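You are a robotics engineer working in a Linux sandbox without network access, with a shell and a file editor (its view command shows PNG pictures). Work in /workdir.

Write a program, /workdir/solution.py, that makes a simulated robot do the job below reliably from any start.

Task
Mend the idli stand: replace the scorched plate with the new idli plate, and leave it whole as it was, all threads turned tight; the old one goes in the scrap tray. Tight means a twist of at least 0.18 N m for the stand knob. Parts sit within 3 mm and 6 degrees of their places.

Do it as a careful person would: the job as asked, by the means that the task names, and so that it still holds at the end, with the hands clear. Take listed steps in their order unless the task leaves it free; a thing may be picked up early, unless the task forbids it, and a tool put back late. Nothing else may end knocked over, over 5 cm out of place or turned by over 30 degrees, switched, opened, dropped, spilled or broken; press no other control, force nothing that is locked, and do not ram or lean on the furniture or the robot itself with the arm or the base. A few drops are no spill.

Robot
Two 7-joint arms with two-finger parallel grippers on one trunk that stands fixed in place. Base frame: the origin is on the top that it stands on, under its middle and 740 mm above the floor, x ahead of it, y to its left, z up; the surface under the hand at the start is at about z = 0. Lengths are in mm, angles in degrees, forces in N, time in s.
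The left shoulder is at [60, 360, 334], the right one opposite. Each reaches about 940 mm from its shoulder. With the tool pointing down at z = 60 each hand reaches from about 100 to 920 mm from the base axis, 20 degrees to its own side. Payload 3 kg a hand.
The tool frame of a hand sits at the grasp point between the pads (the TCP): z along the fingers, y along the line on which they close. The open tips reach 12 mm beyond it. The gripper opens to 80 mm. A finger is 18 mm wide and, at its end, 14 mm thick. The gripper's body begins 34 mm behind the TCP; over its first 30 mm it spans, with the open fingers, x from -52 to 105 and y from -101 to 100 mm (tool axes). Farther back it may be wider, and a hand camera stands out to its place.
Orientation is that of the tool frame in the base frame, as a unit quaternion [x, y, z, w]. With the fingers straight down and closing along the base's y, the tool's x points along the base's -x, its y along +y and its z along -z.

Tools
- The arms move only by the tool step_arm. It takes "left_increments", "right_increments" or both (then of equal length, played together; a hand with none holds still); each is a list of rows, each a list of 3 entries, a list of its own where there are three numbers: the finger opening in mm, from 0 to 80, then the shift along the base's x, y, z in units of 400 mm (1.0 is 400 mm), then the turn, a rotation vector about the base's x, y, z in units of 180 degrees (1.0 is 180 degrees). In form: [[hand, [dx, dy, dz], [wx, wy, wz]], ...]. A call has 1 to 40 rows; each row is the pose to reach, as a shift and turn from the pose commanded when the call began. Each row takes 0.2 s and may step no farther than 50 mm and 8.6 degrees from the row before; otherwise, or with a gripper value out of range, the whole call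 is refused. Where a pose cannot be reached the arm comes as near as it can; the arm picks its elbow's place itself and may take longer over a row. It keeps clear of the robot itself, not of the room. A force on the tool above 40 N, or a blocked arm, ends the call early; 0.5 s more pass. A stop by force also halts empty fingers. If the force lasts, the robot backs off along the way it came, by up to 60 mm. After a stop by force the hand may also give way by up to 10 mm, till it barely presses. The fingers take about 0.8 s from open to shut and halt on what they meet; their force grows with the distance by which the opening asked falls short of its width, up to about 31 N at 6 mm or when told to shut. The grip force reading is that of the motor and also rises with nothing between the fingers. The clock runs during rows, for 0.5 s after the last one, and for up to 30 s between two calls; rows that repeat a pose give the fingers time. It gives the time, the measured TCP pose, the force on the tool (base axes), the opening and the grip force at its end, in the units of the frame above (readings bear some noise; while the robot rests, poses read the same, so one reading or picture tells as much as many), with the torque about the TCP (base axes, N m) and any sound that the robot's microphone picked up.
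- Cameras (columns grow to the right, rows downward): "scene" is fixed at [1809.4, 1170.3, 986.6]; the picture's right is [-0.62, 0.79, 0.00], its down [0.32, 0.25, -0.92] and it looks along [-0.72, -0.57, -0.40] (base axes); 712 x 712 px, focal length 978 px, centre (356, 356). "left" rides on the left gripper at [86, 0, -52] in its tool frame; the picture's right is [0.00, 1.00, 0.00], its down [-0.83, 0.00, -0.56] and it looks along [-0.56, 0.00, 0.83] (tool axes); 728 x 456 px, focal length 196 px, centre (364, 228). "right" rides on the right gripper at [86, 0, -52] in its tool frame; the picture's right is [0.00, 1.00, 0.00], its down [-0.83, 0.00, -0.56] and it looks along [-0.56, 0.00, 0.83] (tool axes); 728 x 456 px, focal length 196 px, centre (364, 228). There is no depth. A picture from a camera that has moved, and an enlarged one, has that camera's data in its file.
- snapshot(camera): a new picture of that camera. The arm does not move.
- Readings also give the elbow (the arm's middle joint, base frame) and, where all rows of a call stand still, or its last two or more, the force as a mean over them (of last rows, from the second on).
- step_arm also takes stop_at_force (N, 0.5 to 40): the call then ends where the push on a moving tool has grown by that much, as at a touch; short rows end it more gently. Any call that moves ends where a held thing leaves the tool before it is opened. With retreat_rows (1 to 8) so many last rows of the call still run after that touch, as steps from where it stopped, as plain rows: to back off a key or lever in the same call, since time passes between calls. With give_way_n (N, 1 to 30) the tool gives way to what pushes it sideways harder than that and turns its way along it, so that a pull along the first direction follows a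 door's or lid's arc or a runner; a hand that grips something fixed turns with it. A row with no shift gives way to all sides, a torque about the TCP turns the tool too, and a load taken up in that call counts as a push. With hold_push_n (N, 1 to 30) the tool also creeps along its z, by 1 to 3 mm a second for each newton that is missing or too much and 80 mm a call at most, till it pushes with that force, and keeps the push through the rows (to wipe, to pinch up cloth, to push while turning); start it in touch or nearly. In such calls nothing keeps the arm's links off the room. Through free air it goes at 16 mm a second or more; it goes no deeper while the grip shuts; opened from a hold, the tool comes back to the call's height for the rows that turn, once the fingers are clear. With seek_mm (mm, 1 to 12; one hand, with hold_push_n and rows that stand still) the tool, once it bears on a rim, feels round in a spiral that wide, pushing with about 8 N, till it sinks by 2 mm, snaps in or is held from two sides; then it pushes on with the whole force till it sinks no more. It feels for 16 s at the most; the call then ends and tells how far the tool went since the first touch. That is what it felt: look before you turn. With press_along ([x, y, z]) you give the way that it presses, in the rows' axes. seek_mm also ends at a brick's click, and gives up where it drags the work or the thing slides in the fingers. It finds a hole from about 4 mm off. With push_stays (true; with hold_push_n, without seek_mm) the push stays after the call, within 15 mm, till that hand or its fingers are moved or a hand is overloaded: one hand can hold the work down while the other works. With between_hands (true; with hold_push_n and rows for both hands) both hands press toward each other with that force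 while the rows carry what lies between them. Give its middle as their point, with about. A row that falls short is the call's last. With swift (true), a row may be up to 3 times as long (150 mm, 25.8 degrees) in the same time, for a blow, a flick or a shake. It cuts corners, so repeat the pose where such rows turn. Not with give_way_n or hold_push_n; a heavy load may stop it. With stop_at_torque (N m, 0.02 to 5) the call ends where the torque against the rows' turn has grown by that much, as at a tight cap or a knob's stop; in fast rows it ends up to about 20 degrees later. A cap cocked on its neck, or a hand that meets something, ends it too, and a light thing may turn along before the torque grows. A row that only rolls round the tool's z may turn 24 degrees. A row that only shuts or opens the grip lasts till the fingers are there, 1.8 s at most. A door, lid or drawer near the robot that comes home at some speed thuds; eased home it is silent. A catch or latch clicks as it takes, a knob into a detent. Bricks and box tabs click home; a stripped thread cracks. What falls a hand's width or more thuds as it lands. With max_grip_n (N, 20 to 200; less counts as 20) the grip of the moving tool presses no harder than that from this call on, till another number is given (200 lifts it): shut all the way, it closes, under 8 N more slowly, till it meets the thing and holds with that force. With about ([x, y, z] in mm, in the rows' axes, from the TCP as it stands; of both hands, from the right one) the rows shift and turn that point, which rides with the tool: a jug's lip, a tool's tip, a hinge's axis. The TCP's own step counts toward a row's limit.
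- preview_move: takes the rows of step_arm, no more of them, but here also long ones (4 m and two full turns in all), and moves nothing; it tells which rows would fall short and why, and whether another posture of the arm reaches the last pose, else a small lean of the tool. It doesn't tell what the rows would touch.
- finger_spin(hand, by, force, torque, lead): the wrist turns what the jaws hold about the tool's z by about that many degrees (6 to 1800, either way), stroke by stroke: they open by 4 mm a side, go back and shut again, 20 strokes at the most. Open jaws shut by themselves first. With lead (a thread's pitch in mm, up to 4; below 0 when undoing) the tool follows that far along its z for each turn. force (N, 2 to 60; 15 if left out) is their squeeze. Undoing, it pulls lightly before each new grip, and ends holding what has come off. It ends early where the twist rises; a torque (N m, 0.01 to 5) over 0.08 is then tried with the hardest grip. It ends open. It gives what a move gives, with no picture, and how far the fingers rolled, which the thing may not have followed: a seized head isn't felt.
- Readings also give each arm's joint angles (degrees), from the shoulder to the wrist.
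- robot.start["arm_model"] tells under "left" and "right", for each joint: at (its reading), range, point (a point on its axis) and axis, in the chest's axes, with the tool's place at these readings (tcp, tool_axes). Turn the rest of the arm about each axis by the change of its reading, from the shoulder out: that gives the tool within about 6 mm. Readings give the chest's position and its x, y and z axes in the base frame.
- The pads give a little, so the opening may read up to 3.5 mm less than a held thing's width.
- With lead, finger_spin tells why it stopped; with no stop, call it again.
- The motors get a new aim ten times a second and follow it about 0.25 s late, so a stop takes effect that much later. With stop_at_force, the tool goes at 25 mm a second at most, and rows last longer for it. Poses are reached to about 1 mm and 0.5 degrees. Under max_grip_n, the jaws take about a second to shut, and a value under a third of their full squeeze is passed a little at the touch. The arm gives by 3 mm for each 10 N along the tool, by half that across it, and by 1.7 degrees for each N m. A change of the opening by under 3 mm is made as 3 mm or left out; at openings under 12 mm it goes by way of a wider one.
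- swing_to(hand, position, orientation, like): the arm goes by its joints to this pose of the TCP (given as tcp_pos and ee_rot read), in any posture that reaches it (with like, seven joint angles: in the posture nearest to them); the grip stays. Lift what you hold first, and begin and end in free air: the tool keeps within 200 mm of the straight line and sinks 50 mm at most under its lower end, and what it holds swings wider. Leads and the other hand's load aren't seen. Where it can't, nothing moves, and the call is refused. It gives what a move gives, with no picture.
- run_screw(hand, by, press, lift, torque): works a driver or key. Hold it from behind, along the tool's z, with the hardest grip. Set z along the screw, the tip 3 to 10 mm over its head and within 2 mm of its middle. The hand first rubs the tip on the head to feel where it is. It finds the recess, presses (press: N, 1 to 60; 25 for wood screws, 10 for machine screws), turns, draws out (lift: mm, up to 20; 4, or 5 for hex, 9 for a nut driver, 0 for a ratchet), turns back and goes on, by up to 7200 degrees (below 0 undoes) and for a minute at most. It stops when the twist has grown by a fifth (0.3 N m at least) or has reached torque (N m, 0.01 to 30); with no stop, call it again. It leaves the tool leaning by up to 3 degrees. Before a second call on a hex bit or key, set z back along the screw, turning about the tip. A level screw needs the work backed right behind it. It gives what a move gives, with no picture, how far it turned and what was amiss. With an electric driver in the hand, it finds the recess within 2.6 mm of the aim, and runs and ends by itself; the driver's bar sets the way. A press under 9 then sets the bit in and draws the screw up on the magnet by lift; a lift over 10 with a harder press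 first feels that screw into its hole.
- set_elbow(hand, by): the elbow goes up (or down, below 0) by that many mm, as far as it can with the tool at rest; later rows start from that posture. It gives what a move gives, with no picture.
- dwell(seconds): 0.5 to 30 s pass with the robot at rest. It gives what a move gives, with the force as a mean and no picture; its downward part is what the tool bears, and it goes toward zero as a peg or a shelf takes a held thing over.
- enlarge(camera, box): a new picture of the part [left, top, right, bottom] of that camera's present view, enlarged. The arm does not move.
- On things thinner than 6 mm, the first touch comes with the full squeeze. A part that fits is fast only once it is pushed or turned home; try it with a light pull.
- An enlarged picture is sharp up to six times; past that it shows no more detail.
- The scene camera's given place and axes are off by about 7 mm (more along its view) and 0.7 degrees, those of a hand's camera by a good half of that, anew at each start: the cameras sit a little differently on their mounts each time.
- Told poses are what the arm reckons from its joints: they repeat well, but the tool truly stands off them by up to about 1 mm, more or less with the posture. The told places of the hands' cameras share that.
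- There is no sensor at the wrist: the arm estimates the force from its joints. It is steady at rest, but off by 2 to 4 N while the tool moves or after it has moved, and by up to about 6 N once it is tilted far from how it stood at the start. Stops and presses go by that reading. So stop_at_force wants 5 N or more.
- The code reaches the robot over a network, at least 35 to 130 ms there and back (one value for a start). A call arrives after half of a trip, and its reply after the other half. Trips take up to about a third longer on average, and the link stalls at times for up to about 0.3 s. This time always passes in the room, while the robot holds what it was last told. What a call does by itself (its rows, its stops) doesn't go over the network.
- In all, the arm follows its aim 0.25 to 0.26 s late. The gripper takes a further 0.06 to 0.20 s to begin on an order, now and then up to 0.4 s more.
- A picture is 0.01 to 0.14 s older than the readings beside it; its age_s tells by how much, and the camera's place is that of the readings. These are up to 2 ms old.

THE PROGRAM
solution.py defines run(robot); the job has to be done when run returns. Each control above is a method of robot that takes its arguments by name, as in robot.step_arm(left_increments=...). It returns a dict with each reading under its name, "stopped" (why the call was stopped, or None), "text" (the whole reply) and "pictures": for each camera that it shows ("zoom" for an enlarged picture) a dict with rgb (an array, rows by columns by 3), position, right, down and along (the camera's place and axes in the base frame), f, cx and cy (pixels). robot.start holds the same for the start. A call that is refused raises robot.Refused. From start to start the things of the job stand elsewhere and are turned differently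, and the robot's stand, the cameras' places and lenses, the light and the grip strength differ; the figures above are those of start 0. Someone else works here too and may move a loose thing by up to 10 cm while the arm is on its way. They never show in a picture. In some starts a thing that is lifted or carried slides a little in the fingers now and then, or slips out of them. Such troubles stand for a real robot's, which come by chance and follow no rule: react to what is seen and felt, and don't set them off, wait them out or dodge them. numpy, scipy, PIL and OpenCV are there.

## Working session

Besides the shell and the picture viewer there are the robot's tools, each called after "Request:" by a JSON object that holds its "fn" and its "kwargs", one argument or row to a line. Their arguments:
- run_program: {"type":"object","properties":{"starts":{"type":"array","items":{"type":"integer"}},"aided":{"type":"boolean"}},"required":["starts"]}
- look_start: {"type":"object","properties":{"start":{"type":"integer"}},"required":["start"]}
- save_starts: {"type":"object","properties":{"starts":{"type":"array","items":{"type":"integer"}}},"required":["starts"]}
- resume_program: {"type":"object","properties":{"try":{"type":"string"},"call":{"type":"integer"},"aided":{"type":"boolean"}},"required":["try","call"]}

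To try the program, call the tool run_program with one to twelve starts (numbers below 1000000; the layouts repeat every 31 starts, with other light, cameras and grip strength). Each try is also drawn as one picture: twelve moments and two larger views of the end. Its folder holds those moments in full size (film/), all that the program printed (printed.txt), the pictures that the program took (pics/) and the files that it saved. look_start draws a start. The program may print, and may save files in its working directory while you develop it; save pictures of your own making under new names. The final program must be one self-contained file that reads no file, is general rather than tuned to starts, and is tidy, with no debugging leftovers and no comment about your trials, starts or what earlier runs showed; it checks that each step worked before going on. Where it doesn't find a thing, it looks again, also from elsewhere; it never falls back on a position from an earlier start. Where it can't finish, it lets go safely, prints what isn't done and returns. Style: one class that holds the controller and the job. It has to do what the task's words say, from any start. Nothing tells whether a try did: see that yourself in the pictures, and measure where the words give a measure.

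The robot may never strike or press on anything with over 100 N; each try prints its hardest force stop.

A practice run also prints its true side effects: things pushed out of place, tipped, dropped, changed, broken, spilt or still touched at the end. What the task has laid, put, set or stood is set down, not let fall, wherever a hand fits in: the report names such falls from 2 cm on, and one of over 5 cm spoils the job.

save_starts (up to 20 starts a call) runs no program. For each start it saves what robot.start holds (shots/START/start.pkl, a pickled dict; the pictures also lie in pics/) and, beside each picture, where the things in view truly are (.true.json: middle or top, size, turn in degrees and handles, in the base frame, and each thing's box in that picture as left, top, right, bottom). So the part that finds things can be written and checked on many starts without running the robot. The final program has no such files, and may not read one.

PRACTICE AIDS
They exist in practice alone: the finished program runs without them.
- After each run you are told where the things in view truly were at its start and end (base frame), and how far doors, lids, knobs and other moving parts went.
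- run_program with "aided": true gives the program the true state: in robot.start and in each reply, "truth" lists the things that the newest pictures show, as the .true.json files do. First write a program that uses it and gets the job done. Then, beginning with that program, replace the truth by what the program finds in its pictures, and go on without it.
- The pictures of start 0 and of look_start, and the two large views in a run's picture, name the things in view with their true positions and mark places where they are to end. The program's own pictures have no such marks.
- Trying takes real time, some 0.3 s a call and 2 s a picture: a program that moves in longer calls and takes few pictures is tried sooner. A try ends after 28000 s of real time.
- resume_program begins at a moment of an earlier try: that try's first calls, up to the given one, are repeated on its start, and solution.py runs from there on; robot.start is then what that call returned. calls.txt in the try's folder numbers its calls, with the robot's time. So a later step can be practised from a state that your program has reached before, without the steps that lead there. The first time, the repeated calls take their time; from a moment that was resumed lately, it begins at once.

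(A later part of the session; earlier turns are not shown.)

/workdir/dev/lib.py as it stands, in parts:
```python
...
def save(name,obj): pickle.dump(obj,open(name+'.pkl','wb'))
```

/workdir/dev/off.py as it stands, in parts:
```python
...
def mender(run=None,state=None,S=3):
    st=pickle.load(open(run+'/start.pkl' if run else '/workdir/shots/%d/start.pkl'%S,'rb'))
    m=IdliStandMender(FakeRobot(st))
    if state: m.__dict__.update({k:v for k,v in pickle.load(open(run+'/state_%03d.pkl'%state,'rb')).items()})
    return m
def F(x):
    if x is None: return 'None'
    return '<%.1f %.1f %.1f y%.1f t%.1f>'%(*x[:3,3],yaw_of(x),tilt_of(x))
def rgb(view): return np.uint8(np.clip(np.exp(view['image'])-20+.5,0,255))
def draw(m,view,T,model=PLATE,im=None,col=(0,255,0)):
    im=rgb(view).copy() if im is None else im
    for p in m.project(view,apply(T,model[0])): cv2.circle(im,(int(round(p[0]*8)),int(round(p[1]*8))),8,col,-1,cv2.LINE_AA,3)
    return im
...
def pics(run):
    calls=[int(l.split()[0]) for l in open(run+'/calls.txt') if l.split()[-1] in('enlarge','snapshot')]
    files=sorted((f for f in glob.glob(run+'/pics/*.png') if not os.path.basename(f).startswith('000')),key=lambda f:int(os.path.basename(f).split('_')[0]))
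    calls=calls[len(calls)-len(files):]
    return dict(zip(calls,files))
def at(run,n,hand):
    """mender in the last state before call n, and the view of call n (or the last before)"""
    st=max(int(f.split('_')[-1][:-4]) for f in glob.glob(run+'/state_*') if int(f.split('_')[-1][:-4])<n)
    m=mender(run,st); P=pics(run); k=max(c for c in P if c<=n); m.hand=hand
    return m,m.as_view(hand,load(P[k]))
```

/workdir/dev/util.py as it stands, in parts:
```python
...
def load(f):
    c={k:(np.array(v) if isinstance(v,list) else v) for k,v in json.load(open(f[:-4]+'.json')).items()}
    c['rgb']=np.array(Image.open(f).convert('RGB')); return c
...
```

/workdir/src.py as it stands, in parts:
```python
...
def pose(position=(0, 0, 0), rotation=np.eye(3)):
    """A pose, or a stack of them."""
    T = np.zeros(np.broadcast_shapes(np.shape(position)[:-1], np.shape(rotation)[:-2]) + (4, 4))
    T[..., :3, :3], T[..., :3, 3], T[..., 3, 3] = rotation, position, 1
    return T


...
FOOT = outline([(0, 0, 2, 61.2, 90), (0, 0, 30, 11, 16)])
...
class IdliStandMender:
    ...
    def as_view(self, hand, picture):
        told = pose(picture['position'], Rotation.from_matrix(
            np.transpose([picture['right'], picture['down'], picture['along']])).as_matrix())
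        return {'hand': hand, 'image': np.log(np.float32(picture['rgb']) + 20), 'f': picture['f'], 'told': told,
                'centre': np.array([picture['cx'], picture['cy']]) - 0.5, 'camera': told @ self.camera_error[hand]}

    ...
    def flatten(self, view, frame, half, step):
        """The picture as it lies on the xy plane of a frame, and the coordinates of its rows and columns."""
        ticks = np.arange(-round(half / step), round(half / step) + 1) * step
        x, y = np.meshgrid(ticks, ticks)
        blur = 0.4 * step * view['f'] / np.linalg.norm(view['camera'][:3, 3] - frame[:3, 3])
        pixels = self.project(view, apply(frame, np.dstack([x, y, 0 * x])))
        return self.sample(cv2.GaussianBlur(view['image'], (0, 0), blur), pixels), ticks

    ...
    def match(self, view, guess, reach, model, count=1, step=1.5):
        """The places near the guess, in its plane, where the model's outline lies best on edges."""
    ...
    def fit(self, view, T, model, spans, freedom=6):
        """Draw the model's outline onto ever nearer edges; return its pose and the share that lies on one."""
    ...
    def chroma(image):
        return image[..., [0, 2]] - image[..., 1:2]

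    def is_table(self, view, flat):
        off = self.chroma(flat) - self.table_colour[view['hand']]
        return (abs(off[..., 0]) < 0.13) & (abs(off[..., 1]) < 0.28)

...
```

```bash
cd /workdir; sed -n 1180,1540p src.py; cat dev/tail.py
```

```text
    def restack(self):
        """Thread the next plate onto the rod."""
        level = len(self.stack)
        name = self.wanted[level]
        twist = wrap(self.wanted_yaw(level) - yaw_of(self.lying[name]), 120)
        turns = [angle for angle in (twist - 120, twist, twist + 120) if abs(angle) < 165]
        goal = *self.stand[:2, 3], self.seat(level) + HUB_TOP + 3
        route = self.set_out([transfers(apply(self.lying[name], (0, 0, HUB_TOP)), [goal], turns, [LEAN])], PLATE_LOAD)
        if route is None:
            return self.shift(name)
        grip, drop = route
        self.check_stand()
        held = self.fetch_from_table(name, grip, GRIP_DEPTH if level else GRIP_DEPTH - 2)

        def seated(held):
            plate = self.level_pose(drop @ held, self.seat(level))
            plate = plate @ pose(rotation=turn('z', wrap(self.wanted_yaw(level) - yaw_of(plate), 120)))
            plate[:2, 3] = self.stand[:2, 3]
            return plate @ np.linalg.inv(held)

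        held = self.see_held(held)
        self.cross(seated(held))
        goal = seated(self.see_held(held))
        self.thread(goal, ROD_TOP - self.seat(level) - HUB_BOTTOM)
        self.refuge = at_height(self.tcp(self.hand), max(goal[2, 3], LOWEST_ON_ROD + 4))
        self.set_down(self.refuge)
        self.stack.append(name)
        self.missing = None
        self.check_stand()

    def thread(self, goal, rise, wiggle=0):
        """Get the held thing's bore over the rod's tip, which it meets that far above the goal."""
        for over in SIDESTEPS @ at_height(goal, goal[2, 3] + rise + 4):
            self.move(over, 10)
            self.settle(over)
            self.move(at_height(over, over[2, 3] - 13), 3, touch=6)
            for angle in (-wiggle, wiggle, 0):
                if self.tcp(self.hand)[2, 3] < over[2, 3] - 9:
                    return
                if angle:
                    self.roll(angle, 6, hold_push_n=12)
            self.lift(over[2, 3], step=5)
        raise RuntimeError('the bore does not find the rod')

    def top_error(self):
        """How far the top plate has to be turned to keep the stagger."""
        return wrap(self.wanted_yaw(len(self.stack) - 1) - yaw_of(self.top), 120)

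    def top_gap(self):
        return self.top[2, 3] - self.seat(len(self.stack) - 1)

    def align_top(self):
        """Raise the top plate a little on the rod, turn it into place and seat it."""
        level = len(self.stack) - 1
        hub = *self.stand[:2, 3], self.seat(level) + HUB_TOP
        route = self.set_out([transfers(hub, [hub], [self.top_error()], [LEAN])], heights=[HOVER])
        if route is None:
            raise RuntimeError('no arm has a clear way to the top plate')
        self.check_stand()
        self.grip_top(route[0])
        self.count = None
        goal = self.stand @ pose(rotation=turn('z', self.top_error())) @ np.linalg.inv(self.stand) @ self.refuge
        self.push(at_height(self.refuge, goal[2, 3] + 5), 5, 10)
        self.move(at_height(goal, goal[2, 3] + 5), 3)
        self.set_down(at_height(goal, max(goal[2, 3] - self.top_gap(), LOWEST_ON_ROD + 4)))
        self.check_stand()

    # ------------------------------------------------------------------ handling the knob

    def knob_grip(self, like):
        """The tool pose, turned like another, that grips the knob on the rod."""
        rise = THREAD_LENGTH * np.clip(1 - self.screwed / THREAD_ANGLE, 0, 1)
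        return pose((*self.stand[:2, 3], KNOB_SEAT + rise + KNOB_GRIP), like[:3, :3])

    def reach_round_knob(self, grip):
        self.set_fingers(48)
        self.settle(at_height(grip, grip[2, 3] + 28))
        self.push(grip, 8, 6, 2)

    def strokes(self, way):
        """Grip the knob again and again, ready to turn it that way; yield how far the wrist can go each time."""
        knob = *self.stand[:2, 3], KNOB_SEAT + KNOB_GRIP
        for roll in ROLLS:
            route = self.set_out([transfers(knob, [knob], [0], [0])], roll=roll, heights=[HOVER])
            if route:
                break
        else:
            raise RuntimeError('no arm has room to turn the knob')
        self.check_stand()
        home = self.stand
        self.reach_round_knob(self.knob_grip(route[0]))
        while True:
            grip = self.knob_grip(route[0] @ pose(rotation=turn('z', -way * roll)))
            strayed = apart(home, self.stand) > 3
            grip[:2, 3] = (self.stand if strayed else home)[:2, 3]
            self.set_fingers(48)
            self.roll(wrap(yaw_of(self.tcp(self.hand)) - yaw_of(grip)), 22)
            self.move(grip)
            self.set_fingers(0)
            if not self.holds(KNOB_WIDTH):
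                raise RuntimeError('the fingers missed the knob')
            if strayed and self.screwed > 300:
                self.carry_stand(home)
            yield 2 * roll

    def carry_stand(self, place):
        """Lift the stand a little by its knob, and set it down at a place nearby."""
        goal = pose((place - self.stand)[:3, 3]) @ self.tcp(self.hand)
        self.lift(goal[2, 3] + 5, step=3)
        self.move(at_height(goal, goal[2, 3] + 5), 3)
        self.move(goal, 3)
        self.check_stand()

    def twist(self, angle, push, steps=1):
        """Turn the knob while pressing on it; return how far the stand turned along, and the torque's mean reading."""
        before, torques = self.top, []
        for _ in range(steps):
            self.roll(angle / steps, 15, hold_push_n=push)
            torques.append(self.readings[self.hand + '_moment'][2])
        self.check_stand()
        slip = abs(wrap(yaw_of(self.top) - yaw_of(before), 120))
        self.screwed += angle - np.sign(angle) * slip
        return slip, np.mean(torques)

    def loosen(self):
        """Turn the knob off its thread: in short steps at first, pressing harder if the stand turns along."""
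        extra = 0
        for stroke in self.strokes(-1):
            tight = self.screwed > THREAD_ANGLE - 30
            for angle in [15, 15, stroke - 30] if tight else [stroke]:
                if self.twist(-angle, PUSH * (1.5 if tight else 0.7) + extra)[0] > 5:
                    extra += 3.5
                if extra > PUSH * (0.5 if tight else 1):
                    raise RuntimeError('the stand turns along with the knob')
            if self.screwed < -60:
                return self.release()

    def tighten(self):
        """Screw the knob down till the twist is ample; press harder if the stand turns along before that."""
        push, running = PUSH, []
        for stroke in self.strokes(1):
            quick = np.clip(THREAD_ANGLE - 20 - self.screwed, 0, stroke) // NIP * NIP
            for angle in filter(None, [quick] + [NIP] * int((stroke - quick) // NIP)):
                slip, torque = self.twist(angle, min(push, 2 * PUSH), 3 if angle == NIP else 1)
                if self.screwed < THREAD_ANGLE:
                    running.append(torque)
                twist, turned_along = torque - np.median(running or 0), slip > 2 and angle == NIP
                if twist > (TIGHT if turned_along else 1.5 * TIGHT) and angle == NIP and self.knob_is_down():
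                    self.twist_reached = twist
                    return self.release()
                push += 4 * turned_along
                if slip > 15 or push > 3 * PUSH or self.screwed > 1.3 * THREAD_ANGLE:
                    raise RuntimeError('the knob does not come tight')

    def knob_is_down(self):
        return self.see_knob_height() < KNOB_SEAT + 3

    def lay_knob(self, drop):
        self.refuge = drop
        self.cross(drop)
        self.set_down(drop)
        self.lying[KNOB] = pose((*drop[:2, 3], 0))
        self.see_lying(KNOB, 40)

    def take_knob_off(self):
        """Lift the unscrewed knob off the rod, and stand it on the table."""
        knob = *self.stand[:2, 3], KNOB_SEAT + KNOB_GRIP
        spots = self.free_spots(KNOB_ROOM, self.stand, KNOB_GRIP)
        route = self.set_out([transfers(knob, some, np.arange(-60, 61, 30), [0]) for some in spots], KNOB_LOAD)
        if route is None:
            raise RuntimeError('no arm has a clear way for the knob')
        grip, drop = route
        self.check_spot(drop, 30)
        self.cross(grip, 45)
        self.check_stand()
        grip = self.knob_grip(grip)
        self.refuge, self.missing = grip, KNOB
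        self.reach_round_knob(grip)
        self.close_on(KNOB, KNOB_WIDTH)
        self.lift(grip[2, 3] + 6, step=3)
        self.call('dwell', seconds=0.5)
        self.check_stand()
        if self.top_gap() > 3:
            self.screwed, self.missing = 150, None
            return self.set_down(grip)
        self.lift(HOVER, step=8)
        self.screwed = None
        self.lay_knob(drop)

    def fetch_knob(self, grip):
        """Take up the knob from where it lies loose."""
        self.cross(grip, 45)
        grip[:2, 3] = self.check_lying(KNOB, 110)[:2, 3]
        self.move(at_height(grip, min(HOVER, grip[2, 3] + 90)))
        self.call('dwell', seconds=0.5)
        grip[:2, 3] = self.check_lying(KNOB, 20)[:2, 3]
        self.set_fingers(52)
        self.settle(at_height(grip, grip[2, 3] + 30))
        if not self.lower(at_height(grip, grip[2, 3] + 4)):
            raise RuntimeError('the fingers do not get round the knob')
        self.close_on(KNOB, KNOB_WIDTH)
        self.refuge = self.tcp(self.hand)
        self.lift(HOVER, step=20)

    def right_knob(self):
        """Tip a fallen knob a quarter turn toward upright, or else move it to where there is room for that."""
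        knob = self.lying[KNOB]
        source, tilt, turns = knob[:3, 3] + (0, 0, KNOB_GRIP), tilt_of(knob), np.arange(-90, 91, 45)
        spots, choices = np.vstack(self.free_spots(KNOB_ROOM, MIDDLE, KNOB_GRIP)), []
        if tilt > 45 and knob[2, 3] == 0:
            yaws = heading_of(knob[:, 2]) + np.arange(0, 360, 360 if tilt < 135 else 30)
            choices.append([transfers(source, spots, turns, TIPPING[::way], yaws + 90 - 90 * way) for way in (1, -1)])
        for askew in ([0], [-30, -15, 15, 30]):
            yaws = heading_of(knob[:, 2]) + np.add.outer((0, 90, 180, 270), askew).ravel()
            choices.append([transfers(source, spots[::2], turns, [lean], yaws) for lean in (0, 15, 30, 45)])
        route = self.set_out([self.with_room(np.concatenate(pairs), KNOB) for pairs in choices], KNOB_LOAD)
        if route is None:
            raise RuntimeError('no arm has a clear way to the fallen knob')
        self.check_spot(route[1], 30)
        self.fetch_knob(route[0])
        self.lay_knob(route[1])

    def put_knob_on(self):
        """Set the knob on the tip of the rod."""
        goal = *self.stand[:2, 3], KNOB_SEAT + KNOB_GRIP
        pairs = transfers((*self.lying[KNOB][:2, 3], KNOB_GRIP), [goal], np.arange(-90, 91, 30), [0])
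        route = self.set_out([self.with_room(pairs, KNOB)], KNOB_LOAD, WIGGLE)
        if route is None:
            return self.right_knob()
        grip, drop = route
        self.check_stand()
        self.fetch_knob(grip)
        drop[:2, 3] = self.stand[:2, 3]
        self.cross(drop)
        self.move(at_height(drop, ROD_TOP + KNOB_GRIP + 15), 10)
        self.call('dwell', seconds=0.5)
        self.check_stand()
        if not self.holds(KNOB_WIDTH):
            raise RuntimeError('the knob has slipped out')
        drop[:3, 3] = *self.stand[:2, 3], self.tcp(self.hand)[2, 3] - self.see_knob_height(ROD_TOP + 22) + KNOB_SEAT
        self.thread(drop, ROD_TOP - KNOB_SEAT, WIGGLE)
        if self.see_knob_height() > ROD_TOP - 4:
            raise RuntimeError('the knob is not on the rod')
        self.screwed, self.missing = 0, None
        self.release()

    # ------------------------------------------------------------------ the job

    def scrapped(self):
        return SCORCHED in self.lying and apart(self.lying[SCORCHED], self.tray) < 35

    def is_propped(self, plate):
        """Whether a loose plate rests on another thing; one that is wedged under the stack is best left there."""
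        rim = apply(plate, RIM_UNDERSIDE)
        if self.overlap(plate):
            nearest = np.linalg.norm(rim[:, :2] - self.stand[:2, 3], axis=1).argmin()
            return rim[nearest, 2] > self.seat(max(len(self.stack) - 1, 0)) + HUB_BOTTOM
        return rim[:, 2].max() > TRAY_TOP or apart(plate, self.tray) < 0.75 * TRAY_SIZE

    def astray(self):
        """A sound plate that lies upside down, on another thing or in the scrap tray; or None."""
        return next((name for name, T in self.lying.items()
                     if name not in (KNOB, SCORCHED) and (tilt_of(T) > 90 or self.is_propped(T))), None)

    def inspect(self):
        """Look the finished work over: the stand, then the scrap tray."""
        self.go_over(self.stand[:2, 3])
        self.check_stand()
        self.go_over(self.tray[:2, 3])
        self.see_tray()
        self.see_lying(SCORCHED, 110)
        self.inspected = self.scrapped()

    def next_step(self):
        """The step that the state of things calls for, as a method and its arguments; None when all is done."""
        if self.tall_distance is None:
            return self.survey,
        if KNOB in self.lying and (tilt_of(self.lying[KNOB]) > 45 or self.lying[KNOB][2, 3] > 0):
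            return self.right_knob,
        if self.astray():
            return self.shift, self.astray()
        if SCORCHED not in self.lying:
            if self.screwed is not None:
                return self.loosen if self.screwed > 0 else self.take_knob_off,
            return self.unstack,
        if not self.scrapped():
            return self.shift, SCORCHED
        if self.screwed is None:
            if self.stack and (abs(self.top_error()) > 3 or self.top_gap() > 4):
                return self.align_top,
            return self.restack if len(self.stack) < LEVELS else self.put_knob_on,
        if not self.twist_reached:
            return self.tighten,
        return None if self.inspected else (self.inspect,)

    def let_go(self):
        """Set down what the hand holds where that is safe, and draw the hand back."""
        if self.refuge is not None and self.opening[self.hand] == 0 and self.holds((0.7, 40)):
            if apart(self.tcp(self.hand), self.refuge) > 10:
                self.cross(self.refuge, 15)
            self.lower(self.refuge)
        self.release()

    def recover(self):
        """Free the hand, then find the stand again, and the thing that went missing."""
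        self.let_go()
        if self.tall_distance is None:
            return
        self.go_over(self.stand[:2, 3])
        if self.see_stand(self.stand, 120) is None:
            self.search_stand()
        if self.missing == KNOB:
            self.search_knob()
        elif self.missing and self.count == len(self.stack) + 1:
            self.stack.append(self.missing)
        elif self.missing:
            self.lying[self.missing] = self.search_plate()
        self.missing = None

    def attempt(self, step, *arguments):
        """Carry out a step; return whether it went well."""
        try:
            step(*arguments)
        except (RuntimeError, self.robot.Refused) as trouble:
            print('%s: %s' % (step.__name__.replace('_', ' '), trouble))
            return False
        return True

    def report(self):
        faults = {'the scorched plate is not in the scrap tray': not self.scrapped(),
                  'the new plate is not on the stand': NEW not in self.stack,
                  'the stand lacks plates': len(self.stack) < LEVELS,
                  'the knob has not been screwed on tight': not self.twist_reached,
                  'the work has not been looked over': not self.inspected}
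        if any(faults.values()):
            print('Not done: %s.' % '; '.join(fault for fault, present in faults.items() if present))
        else:
            print('Done: the stand is mended, its knob tightened with about %.2f N m.' % self.twist_reached)

    def mend(self):
        troubles, step = 0, self.next_step()
        for _ in range(MOST_STEPS):
            if step is None or troubles > MOST_TROUBLES:
                break
            if self.attempt(*step):
                step = self.next_step()
            else:
                troubles, step = troubles + 1, (self.recover,)
        if step is not None and not self.attempt(self.let_go):
            self.attempt(self.release)
        for hand in SIDE:
            self.attempt(self.park, hand)
        self.report()


def run(robot):
    IdliStandMender(robot).mend()


# ---- development harness (not part of the final program)
import time, traceback, pickle, os
def _fmt(x):
    if isinstance(x,np.ndarray) and x.shape==(4,4):
        return '<%.1f %.1f %.1f y%.1f t%.1f>'%(*x[:3,3],yaw_of(x),tilt_of(x))
    if isinstance(x,np.ndarray): return np.array2string(x,precision=1,suppress_small=True,separator=',').replace(' ','') if x.size<9 else 'arr'
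    if isinstance(x,(tuple,list)): return '('+','.join(_fmt(v) for v in x[:6])+')'
    if isinstance(x,dict): return 'view' if 'image' in x else '{}'
    if isinstance(x,(float,np.floating)): return '%.2f'%x
    return 'fn' if callable(x) else str(x)
class Dev(IdliStandMender):
    def __init__(s,robot):
        s.logf=open('log.txt','w'); s.depth=0; s.n=0
        class R:
            Refused=robot.Refused; start=robot.start
            def __getattr__(_,name):
                def f(**k):
                    s.n+=1
                    try: r=getattr(robot,name)(**k)
                    except robot.Refused as e: s.log('REFUSED',name,e); raise
                    h=k.get('hand') or ('left' if 'left_increments' in k else 'right')
                    if name=='preview_move' and 'every' not in r['text']: s.log('PREVIEW',r['text'][:260])
                    if r.get('stopped') or name=='finger_spin' or r.get('sound'):
                        s.log('STOP',name,h,r[h+'_tcp_pos'],'F',r[h+'_wrist_force'],'M',r[h+'_moment'],'w',r[h+'_gripper_width'],str(r['stopped'])[:110],{a:b for a,b in r.items() if a in('fingers rolled','strokes','sound')})
                    extra=[a for a in r if not a.startswith(('left_','right_','chest','time_s','stopped','text','pictures','truth','every','fingers rolled','strokes')) and 'would fall' not in a]
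                    extra=[a for a in extra if not ('joints allow' in a or a=='taken' or 'cx and cy' in a)]
                    if extra: s.log('EXTRA',{a:r[a] for a in extra})
                    return r
                return f
        super().__init__(R())
    def log(s,*a): print('%4d %6.1f'%(s.n,s.readings['time_s']),'. '*s.depth+' '.join(map(str,a)),file=s.logf,flush=True)
    def truth(s):
        if 'truth' not in s.robot.start: return
        T=s.robot.snapshot(camera=s.hand)['truth']
        s.log('TRUTH',' | '.join('%s %s y%s t%s'%(t['name'][-10:],t['centre'],t['yaw'],t.get('tilt')) for t in T if 'scrap' not in t['name'] and 'leaf' not in t['name']).replace('.0',''))
    def dump(s):
        pickle.dump({k:v for k,v in s.__dict__.items() if k not in('robot','logf','readings') and not callable(v)},open('state_%03d.pkl'%s.n,'wb'))
def _wrap(name,enter):
    f=getattr(IdliStandMender,name,None)
    if f is None: return
    def g(s,*a,**k):
        if enter:
            if s.depth==0: s.dump()
            s.log('>',name,*[_fmt(v) for v in a]); s.depth+=1
        t=time.process_time()
        try: r=f(s,*a,**k)
        except Exception as e:
            if enter: s.log('!',name,repr(e),'at',[f.name for f in traceback.extract_tb(e.__traceback__) if f.name!='g'],_fmt(s.tcp(s.hand)),s.readings[s.hand+'_gripper_width'])
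            raise
        finally: s.depth-=enter
        if not enter: s.log(name,s.hand[0],*[_fmt(v) for v in a if name in('see_lying','close_on','thread','calibrate')],'->',_fmt(r),*_more(s,name,a))
        elif s.depth==0: s.truth()
        return r
    g.__name__=name; setattr(Dev,name,g)
def _more(s,name,a):
    if name=='see_lying' and a[0]==KNOB: return ['k%.2f b%.2f'%(s.knob_score,getattr(s,'bore_score',0))]
    if name=='calibrate': X=s.camera_error[a[0]]; return [X[:3,3].round(2),rotvec(X[:3,:3]).round(2),_fmt(s.top)]
    if name=='see_stand': return [_fmt(s.top),s.top_scorched,'q%.2f'%s.q]
    if name in('see_lying','see_held'): return ['q%.2f'%s.q]+([_fmt(s.tcp(s.hand)@s.lastheld)] if name=='see_held' else [])
    if name in('close_on','thread','set_down','grip_top','twist'): return [_fmt(s.tcp(s.hand)),s.readings[s.hand+'_gripper_width'],s.readings[s.hand+'_gripper_force']]
    if name=='set_out': return [np.round(s.readings[s.hand+'_joint angles']).astype(int)]
    return []
_fit=IdliStandMender.fit
def _f(s,*a,**k):
    r=_fit(s,*a,**k); s.q=r[1]; return r
Dev.fit=_f; Dev.q=0
_sh=IdliStandMender.see_held
def _h(s,*a):
    s.lastheld=_sh(s,*a); return s.lastheld
IdliStandMender.see_held=_h
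for _n in 'survey loosen align_top take_knob_off put_knob_on tighten unstack restack shift recover flip right_knob inspect search_plate search_stand search_knob'.split(): _wrap(_n,1)
for _n in 'twist see_knob_height grip_top calibrate see_stand see_lying see_held close_on thread set_out search_tray'.split(): _wrap(_n,0)
def run(robot):
    if RESUME:
        st=pickle.load(open(RESUME,'rb')); s0=pickle.load(open(os.path.dirname(RESUME)+'/start.pkl','rb'))
        now=dict(robot.start); robot.start={**s0,**({'truth':[]} if 'truth' in now else {})}
        d=Dev(robot); d.readings.update(now); d.__dict__.update(st); d.depth=0
    else:
        pickle.dump({k:v for k,v in robot.start.items() if k!='truth'},open('start.pkl','wb')); d=Dev(robot)
    try: HOOK(d) if HOOK else d.mend()
    except Exception: d.log(traceback.format_exc()[-700:]); d.log(d.readings['text'].replace('\n',' | ')[-1500:]); print('FAILED')
RESUME=None; HOOK=None
```

```bash
cd /workdir; cat dev/lg.sh; for r in 126 141 139; do echo == $r; grep -n -B3 -A3 '!' runs/046_start$r/log.txt | cut -c1-220 | head -40; done; ls runs/046_start126 | head -50
```

```text
#!/bin/bash
# lg.sh run pattern before after
grep -v -E ' twist ' runs/$1/log.txt | sed -e 's/stopped in row/row/; s/the force on the tool changed by as much as was asked.*/touch/; s/out of reach, approached as far as the arm can/OOR/; s/RuntimeError//; s/idli plate/p/g; s/stand //g' | cut -c1-${5:-230} | grep -m1 -B${3:-8} -A${4:-3} -E "$2"
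== 126
65- 263  431.8 TRUTH stand foot [323, -223, 82] y72 t0 | idli plate [259, -319, 24] y115 t5 | idli plate [322, -222, 69] y129 t1 | idli plate [323, -222, 99] y69 t1 | idli plate [260, -560, 21] y-177 t0 | stand knob [389
66- 263  431.8 > unstack
67- 272  452.8 . set_out l -> (<322.1 -221.8 120.0 y75.0 t138.0>,<120.0 -150.0 39.0 y15.0 t138.0>) [ 58   7  14 131  50  58  53]
68: 273  452.8 . ! unstack RuntimeError('something lies where it meant to set down') at ['unstack', 'choose_place', 'check_spot'] <120.4 -150.0 220.3 y15.0 t137.9> 79.8
69- 273  452.8 > recover
70- 282  465.7 . see_stand l -> 3 <323.7 -222.5 76.2 y-21.1 t1.1> False q0.57
71- 283  465.7 TRUTH stand foot [323, -223, 82] y72 t0 | idli plate [259, -319, 24] y115 t5 | idli plate [322, -222, 69] y129 t1 | idli plate [323, -222, 99] y69 t1 | idli plate [260, -560, 21] y-177 t0 | stand knob [389
72- 283  465.7 > unstack
73- 287  474.1 . set_out l -> (<324.0 -222.4 120.0 y165.0 t138.0>,<350.0 250.0 39.0 y-105.0 t138.0>) [ 28 -21  12 160 -37  65 -42]
74: 288  474.1 . ! unstack RuntimeError('something lies where it meant to set down') at ['unstack', 'choose_place', 'check_spot'] <349.7 250.1 220.1 y-105.1 t138.1> 79.8
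75- 288  474.1 > recover
76- 297  484.1 . see_stand l -> 3 <323.7 -222.4 77.8 y-21.0 t1.1> False q0.57
77- 298  484.1 TRUTH stand foot [323, -223, 82] y72 t0 | idli plate [259, -319, 24] y115 t5 | idli plate [322, -222, 69] y129 t1 | idli plate [323, -222, 99] y69 t1 | idli plate [260, -560, 21] y-177 t0 | stand knob [389
--
88- 332  554.8 . PREVIEW right hand would fall short: row 2, 3, 4, 5, 6, 7, 8, 9, 10, 11, 12, 13, 14, 15, 16, 17 (row 2: the arm would meet the other arm; short by 127.0 mm and 0.0 degrees; another posture of the arm rea
89- 333  554.8 . PREVIEW right hand would fall short: row 2, 3, 4, 5, 6, 7, 8 (row 2: the arm would meet the other arm; short by 127.0 mm and 0.0 degrees; another posture of the arm reaches the last pose)
90- 340  573.4 . set_out l -> (<322.4 -221.8 90.0 y-180.0 t138.0>,<290.0 360.0 39.0 y-60.0 t138.0>) [ 41 -28 -21 163 -32  83 -19]
91: 341  573.4 . ! unstack RuntimeError('something lies where it meant to set down') at ['unstack', 'choose_place', 'check_spot'] <289.9 360.1 220.2 y-59.9 t138.0> 79.8
92- 341  573.4 > recover
93- 350  584.1 . see_stand l -> 2 <323.8 -222.8 46.5 y39.1 t1.6> False q0.50
94- 351  584.1 TRUTH stand foot [323, -223, 82] y72 t0 | idli plate [259, -319, 23] y114 t4 | idli plate [323, -222, 70] y129 t2 | idli plate [120, -650, 21] y102 t0 | idli plate [260, -560, 21] y-177 t0 | stand knob [38
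== 141
75- 306  490.1 TRUTH stand foot [390, 274, 82] y-75 t0 | idli plate [379, 412, 21] y-106 t0 | idli plate [391, 274, 69] y-38 t0 | idli plate [429, 630, 21] y-23 t0 | idli plate [249, 580, 21] y-29 t0 | stand knob [270, 1
76- 306  490.1 > unstack
77- 312  502.5 . set_out l -> (<391.4 273.9 90.0 y60.0 t138.0>,<120.0 0.0 39.0 y-0.0 t138.0>) [ 58 -10   6 150  42  68  38]
78: 313  502.5 . ! unstack RuntimeError('something lies where it meant to set down') at ['unstack', 'choose_place', 'check_spot'] <120.1 0.2 220.0 y0.1 t138.1> 80.1
79- 313  502.5 > recover
80- 322  511.9 . see_stand l -> 2 <393.5 274.5 47.2 y-8.0 t1.1> False q0.53
81- 323  511.9 TRUTH stand foot [390, 274, 82] y-75 t0 | idli plate [379, 412, 21] y-106 t0 | idli plate [391, 274, 69] y-38 t0 | idli plate [429, 630, 21] y-23 t0 | idli plate [249, 580, 21] y-29 t0 | stand knob [270, 1
== 139
93- 374  605.2 . set_out l -> (<412.1 219.5 48.6 y-0.0 t138.0>,<333.0 160.5 63.0 y-29.3 t138.0>) [ 22   0  12 136   3  86   4]
94- 375  605.2 . see_stand l -> None <333.0 160.5 17.3 y27.4 t0.1> True q0.11
95- 376  605.2 . see_stand l -> None <333.0 160.5 17.3 y27.4 t0.1> True q0.11
96: 376  605.2 . ! restack RuntimeError('the stand is not as it was left') at ['restack', 'check_stand'] <332.5 160.7 219.8 y-29.3 t138.1> 79.6
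97- 376  605.2 > recover
98- 385  619.8 . see_stand l -> 0 <333.5 161.5 0.0 y-0.0 t0.0> False q0.47
99- 386  619.8 TRUTH stand foot [333, 160, 82] y-120 t0 | idli plate [412, 223, 21] y-100 t0 | idli plate [651, 289, 21] y-27 t0 | idli plate [510, 449, 21] y-119 t0 | idli plate [330, 460, 21] y-59 t0 | stand knob [399,
calls.txt
film
film.png
log.txt
pics
printed.txt
solution.py
start.pkl
state_000.pkl
state_081.pkl
state_193.pkl
state_226.pkl
state_263.pkl
state_273.pkl
state_283.pkl
state_288.pkl
state_298.pkl
state_328.pkl
state_341.pkl
state_351.pkl
state_390.pkl
state_424.pkl
state_467.pkl
state_527.pkl
state_574.pkl
state_618.pkl
state_698.pkl
state_889.pkl
```

```bash
cd /workdir; cat dev/off.py; cat dev/map.py; cat dev/stag.py
```

```text
import sys,pickle,importlib; sys.path.insert(0,'/workdir'); sys.path.insert(0,'/workdir/dev')
from util import *
import src
from src import *
class FakeRobot:
    class Refused(Exception): pass
    def __init__(s,start): s.start=start
def mender(run=None,state=None,S=3):
    st=pickle.load(open(run+'/start.pkl' if run else '/workdir/shots/%d/start.pkl'%S,'rb'))
    m=IdliStandMender(FakeRobot(st))
    if state: m.__dict__.update({k:v for k,v in pickle.load(open(run+'/state_%03d.pkl'%state,'rb')).items()})
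    return m
def F(x):
    if x is None: return 'None'
    return '<%.1f %.1f %.1f y%.1f t%.1f>'%(*x[:3,3],yaw_of(x),tilt_of(x))
def rgb(view): return np.uint8(np.clip(np.exp(view['image'])-20+.5,0,255))
def draw(m,view,T,model=PLATE,im=None,col=(0,255,0)):
    im=rgb(view).copy() if im is None else im
    for p in m.project(view,apply(T,model[0])): cv2.circle(im,(int(round(p[0]*8)),int(round(p[1]*8))),8,col,-1,cv2.LINE_AA,3)
    return im
import glob,re,os
def pics(run):
    calls=[int(l.split()[0]) for l in open(run+'/calls.txt') if l.split()[-1] in('enlarge','snapshot')]
    files=sorted((f for f in glob.glob(run+'/pics/*.png') if not os.path.basename(f).startswith('000')),key=lambda f:int(os.path.basename(f).split('_')[0]))
    calls=calls[len(calls)-len(files):]
    return dict(zip(calls,files))
def at(run,n,hand):
    """mender in the last state before call n, and the view of call n (or the last before)"""
    st=max(int(f.split('_')[-1][:-4]) for f in glob.glob(run+'/state_*') if int(f.split('_')[-1][:-4])<n)
    m=mender(run,st); P=pics(run); k=max(c for c in P if c<=n); m.hand=hand
    return m,m.as_view(hand,load(P[k]))
import sys; sys.path.insert(0,'/workdir/dev')
from off import *
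import glob
def mapim(run,state=None):
    state=state or int(sorted(glob.glob(run+'/state_*'))[-1][-7:-4])
    m=mender(run,state)
    im=np.dstack([m.free*120+0,m.free*120,m.free*120]).astype(np.uint8); im[m.tall_distance==0]=(255,255,0)
    im=cv2.resize(im,None,fx=2,fy=2,interpolation=cv2.INTER_NEAREST)
    P=lambda p:tuple(int(v) for v in (np.array(p[:2])+MAP_HALF)/CELL*2)
    cv2.circle(im,P(m.stand[:2,3]),32,(0,255,0),1); cv2.circle(im,P(m.tray[:2,3]),42,(255,0,0),1)
    for n,T in m.lying.items(): cv2.circle(im,P(T[:2,3]),32 if n!=KNOB else 6,(0,200,255),1)
    for y in(360,-360): cv2.circle(im,P((60,y)),34,(255,0,255),1)
    return np.ascontiguousarray(im[:,280:].transpose(1,0,2)[::-1,::-1])
if __name__=='__main__':
    montage([mapim('/workdir/runs/'+r) for r in sys.argv[1:]],2,'/tmp/m1.png')
import glob,re,sys
for pat in sys.argv[1:]:
  for f in sorted(glob.glob('/workdir/runs/%s*/log.txt'%pat)):
    T=[l for l in open(f) if 'TRUTH' in l]
    best=None
    for l in T:
        P=[(float(m[4]),float(m[5]),m[1]) for m in re.finditer(r'(idli plate|foot) \[(\S+), (\S+), (\S+)\] y(\S+)',l)]
        p=sorted(x for x in P if x[2]!='foot' and x[0]>30); ft=[x for x in P if x[2]=='foot']
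        if len(p)==4 and ft: best=(p,ft[0])
    if best:
        p,ft=best
        print(f.split('/')[-2][4:],[int((b[1]-a[1])%120-60) for a,b in zip(p,p[1:])],int((p[0][1]-ft[1]+60)%120-60),end='; ')
```

```bash
cd /workdir; cat > /tmp/a.py <<'E'
import sys; sys.path.insert(0,'/workdir/dev')
from off import *
ims=[]
for run,n,h,spot in (('046_start126',273,'left',(120,-150)),('046_start126',288,'left',(350,250)),('046_start126',341,'left',(290,360)),('046_start141',313,'left',(120,0))):
    m,v=at('/workdir/runs/'+run,n,h)
    radius=80
    flat,ticks=m.flatten(v,pose((*spot,0)),radius+8,3)
    other=~m.is_table(v,flat)&np.isfinite(flat[...,0])&(np.hypot(ticks,ticks[:,None])<radius+8)
    a=np.uint8(np.clip(np.nan_to_num(np.exp(flat)-20),0,255)); b=a.copy(); b[other]=(255,0,0)
    r=cv2.resize(rgb(v),(400,250))
    x=cv2.resize(np.hstack([a,b]),(500,250),interpolation=cv2.INTER_NEAREST)
    ims.append(np.hstack([r,x]))
from PIL import Image
Image.fromarray(np.vstack(ims)).save('/tmp/m1.png')
E
python /tmp/a.py
```

```text
(no output)
```

View /tmp/m1.png

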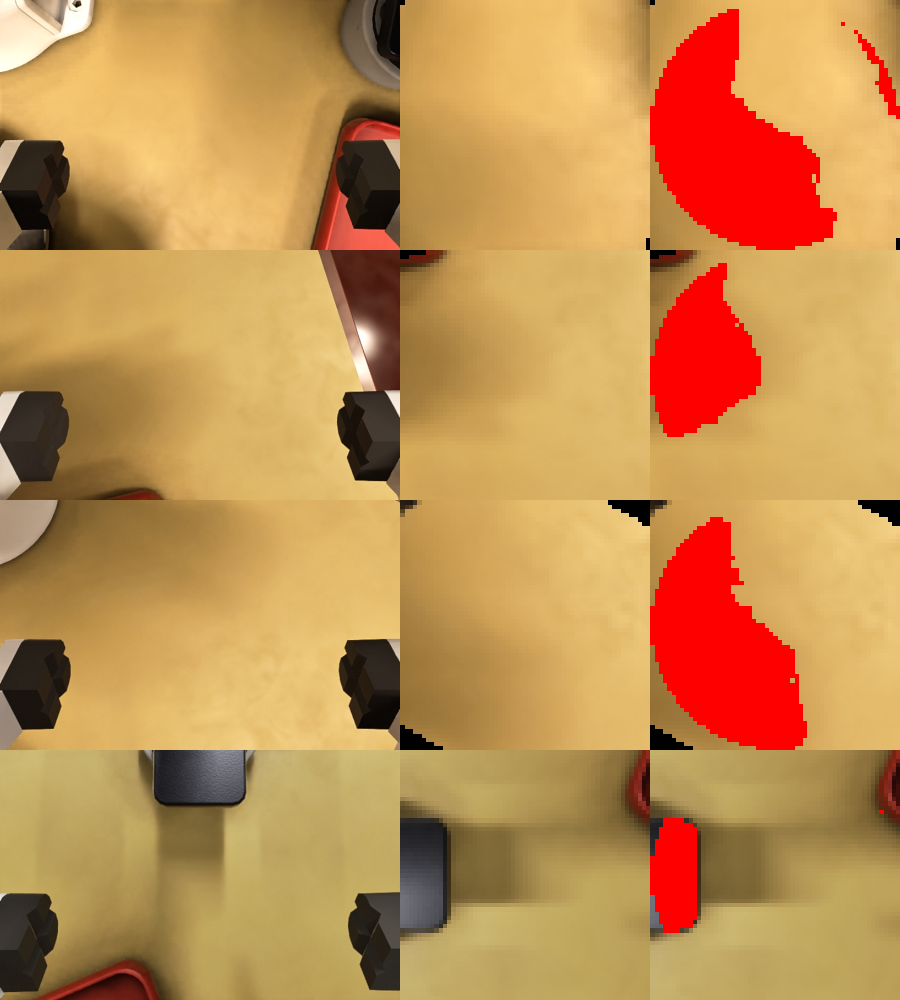

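```bash
cd /workdir; cat > /tmp/a.py <<'E'
import sys; sys.path.insert(0,'/workdir/dev')
from off import *
ims=[]
for run,n,h,spot in (('046_start126',273,'left',(120,-150)),('046_start126',288,'left',(350,250)),('046_start126',341,'left',(290,360)),('046_start141',313,'left',(120,0))):
    m,v=at('/workdir/runs/'+run,n,h)
    radius=80
    flat,ticks=m.flatten(v,pose((*spot,0)),radius+8,3)
    off=m.chroma(flat)-m.table_colour[h]
    print(m.table_colour, np.nanpercentile(off.reshape(-1,2),[1,10,50,90,99],axis=0).round(2).T)
P=pics('/workdir/runs/046_start126')
ks=sorted(P)[:4]
from PIL import Image
ims=[]
for k,h in zip(ks,('left','right','left','right')):
    m=mender('/workdir/runs/046_start126',273); v=m.as_view(h,load(P[k]))
    a=rgb(v); b=a.copy(); b[~m.is_table(v,v['image'])]=(255,0,0)
    ims.append(cv2.resize(np.hstack([a,b]),None,fx=.6,fy=.6))
Image.fromarray(np.vstack(ims)).save('/tmp/m1.png')
E
python /tmp/a.py
```

```text
{'left': array([ 0.08664894, -0.44118023], dtype=float32), 'right': array([ 0.10331631, -0.46744704], dtype=float32)} [[ 0.09  0.11  0.14  0.15  0.15]
 [-0.14 -0.12 -0.08 -0.02  0.  ]]
{'left': array([ 0.08664894, -0.44118023], dtype=float32), 'right': array([ 0.10331631, -0.46744704], dtype=float32)} [[ 0.07  0.08  0.1   0.15  0.17]
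 [-0.13 -0.11 -0.06 -0.02  0.01]]
{'left': array([ 0.08664894, -0.44118023], dtype=float32), 'right': array([ 0.10331631, -0.46744704], dtype=float32)} [[ 0.07  0.08  0.12  0.15  0.15]
 [-0.13 -0.11 -0.06 -0.01  0.02]]
{'left': array([ 0.12533522, -0.45976877], dtype=float32), 'right': array([ 0.1981318, -0.5013199], dtype=float32)} [[-0.12 -0.03  0.01  0.05  0.72]
 [-0.06 -0.05 -0.02  0.09  0.53]]
```

View /tmp/m1.png

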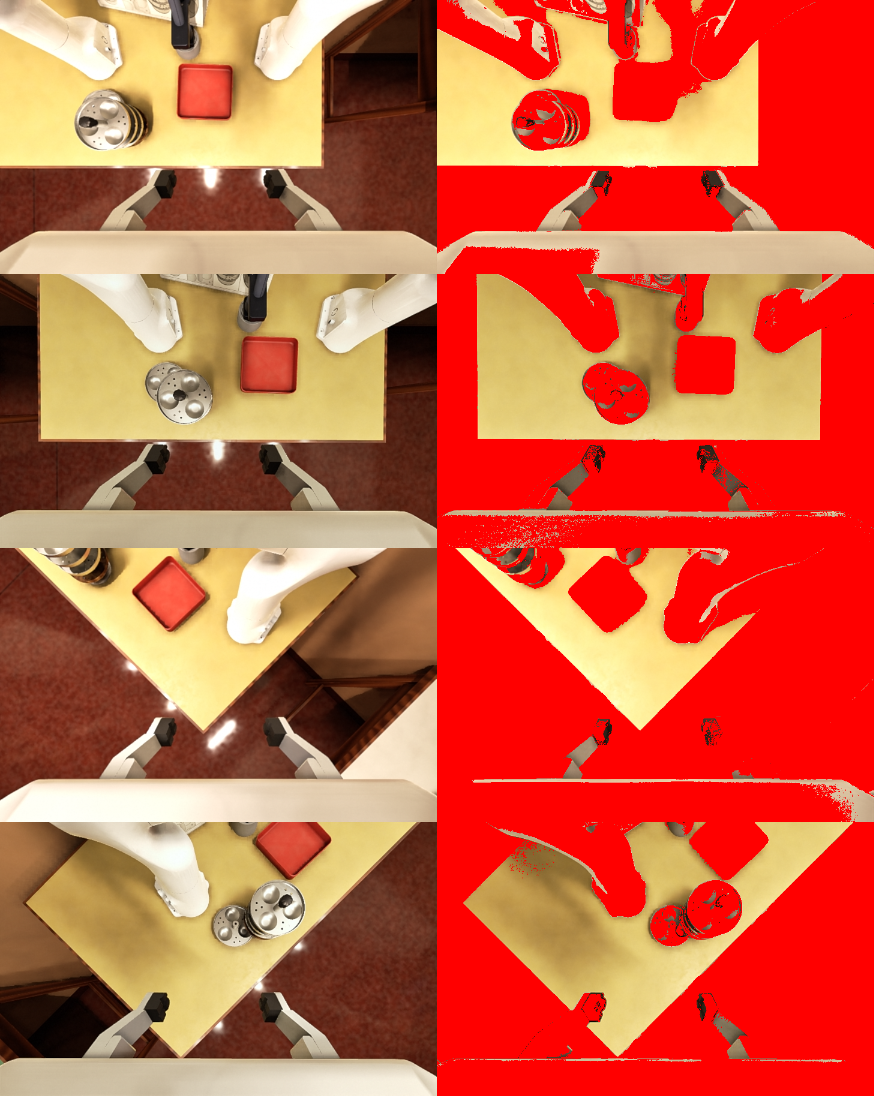

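```bash
cd /workdir; sed -n 85,110p runs/046_start139/log.txt | cut -c1-200; cat > /tmp/a.py <<'E'
import sys; sys.path.insert(0,'/workdir/dev')
from off import *
from PIL import Image
ims=[]
for n in (375,376,385):
    m,v=at('/workdir/runs/046_start139',n,'left')
    g=pose((333,160.5,0))
    sc,T=m.match(v,g,12,FOOT)[0]
    T2,share=m.fit(v,T,FOOT,(3,2,1.2,.8),2)
    print(n,sc,F(T),F(T2),share)
    ims.append(cv2.resize(draw(m,v,T2,FOOT),(600,376)))
Image.fromarray(np.vstack(ims)).save('/tmp/m1.png')
E
python /tmp/a.py; grep -h 'see_stand . -> 0' runs/04[3-6]*/log.txt | awk '{print $NF}' | sort | uniq -c | tr '\n' ' '
```

```text
 344  554.6 . see_stand l -> 1 <333.0 160.5 17.3 y27.4 t0.1> True q0.78
 354  567.9 . grip_top l -> None <333.7 159.6 65.7 y-45.4 t138.1> 20.9 33.6
 357  577.0 . see_held l -> <-31.8 0.5 36.6 y-67.3 t138.1> q0.63 <333.3 160.5 172.0 y27.3 t0.1>
 360  583.3 . see_held l -> <-31.4 0.8 36.5 y-67.4 t138.1> q0.67 <187.5 -125.0 171.4 y27.7 t0.1>
 362  591.1 . STOP step_arm left [187.7, -125.4, 51.8] F [2.6, 1.1, 3.5] M [-0.26, -0.06, 0.1] w 20.9 stopped in row 7 (left hand): the force on the tool changed by as much as was asked; the commanded
 367  597.8 . see_lying l scorched plate 25 -> <187.3 -124.5 3.5 y27.3 t0.0> q0.69
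 368  597.8 TRUTH stand foot [333, 160, 82] y-120 t0 | idli plate [412, 223, 21] y-100 t0 | idli plate [651, 289, 21] y-27 t0 | idli plate [510, 449, 21] y-119 t0 | idli plate [330, 460, 21] y-59 t0 |
 368  597.8 > restack
 374  605.2 . set_out l -> (<412.1 219.5 48.6 y-0.0 t138.0>,<333.0 160.5 63.0 y-29.3 t138.0>) [ 22   0  12 136   3  86   4]
 375  605.2 . see_stand l -> None <333.0 160.5 17.3 y27.4 t0.1> True q0.11
 376  605.2 . see_stand l -> None <333.0 160.5 17.3 y27.4 t0.1> True q0.11
 376  605.2 . ! restack RuntimeError('the stand is not as it was left') at ['restack', 'check_stand'] <332.5 160.7 219.8 y-29.3 t138.1> 79.6
 376  605.2 > recover
 385  619.8 . see_stand l -> 0 <333.5 161.5 0.0 y-0.0 t0.0> False q0.47
 386  619.8 TRUTH stand foot [333, 160, 82] y-120 t0 | idli plate [412, 223, 21] y-100 t0 | idli plate [651, 289, 21] y-27 t0 | idli plate [510, 449, 21] y-119 t0 | idli plate [330, 460, 21] y-59 t0 |
 386  619.8 > restack
 390  624.4 . set_out l -> (<412.1 219.5 48.6 y-0.0 t138.0>,<333.5 161.5 63.0 y-29.3 t138.0>) [ 21   0  13 136   3  86   3]
 391  624.4 . see_stand l -> None <333.5 161.5 0.0 y-0.0 t0.0> False q0.09
 392  624.4 . see_stand l -> 0 <333.6 162.0 0.0 y-0.0 t0.0> False q0.45
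 395  630.5 . see_lying l new plate 110 -> <412.2 222.9 -1.3 y-70.4 t1.1> q0.45
 398  634.3 . see_lying l new plate 20 -> <411.8 223.4 -0.5 y-70.3 t0.2> q0.52
 406  643.3 . close_on l new plate (19,24) -> None <413.4 223.9 40.6 y0.3 t138.2> 21.2 34.1
 410  648.3 . see_held l -> <-25.9 0.8 31.3 y64.5 t138.3> q0.65 <411.1 224.5 179.2 y-70.1 t0.3>
 413  651.4 . see_held l -> <-25.7 0.6 31.3 y64.5 t138.1> q0.71 <333.9 162.0 179.5 y-88.1 t0.4>
 421  660.4 . thread l <335.1 160.8 58.5 y-17.7 t138.1> 134 -> None <335.3 160.3 183.2 y-17.9 t137.9> 21.2 34.3
 428  671.9 . see_stand l -> 1 <333.6 161.2 18.2 y31.8 t0.2> False q0.71
375 0.51332533 <334.5 162.0 0.0 y-0.0 t0.0> <334.1 161.7 0.0 y-0.0 t0.0> 0.41509433962264153
376 0.48478308 <334.5 160.5 0.0 y-0.0 t0.0> <335.5 160.2 0.0 y-0.0 t0.0> 0.3490566037735849
385 0.53957576 <333.0 160.5 0.0 y-0.0 t0.0> <333.5 161.5 0.0 y-0.0 t0.0> 0.4811320754716981
      2 q0.45       3 q0.46       3 q0.47       1 q0.51       1 q0.52       1 q0.53       1 q0.54       1 q0.55       4 q0.56       1 q0.57       1 q0.58       1 q0.59       2 q0.62       1 q0.65       2 q0.67       1 q0.68       5 q0.71       1 q0.73       1 q0.74       4 q0.75       1 q0.76       2 q0.77       2 q0.78       1 q0.79       1 q0.80       1 q0.82       2 q0.84       1 q0.87       1 q0.90       1 q0.91 
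```

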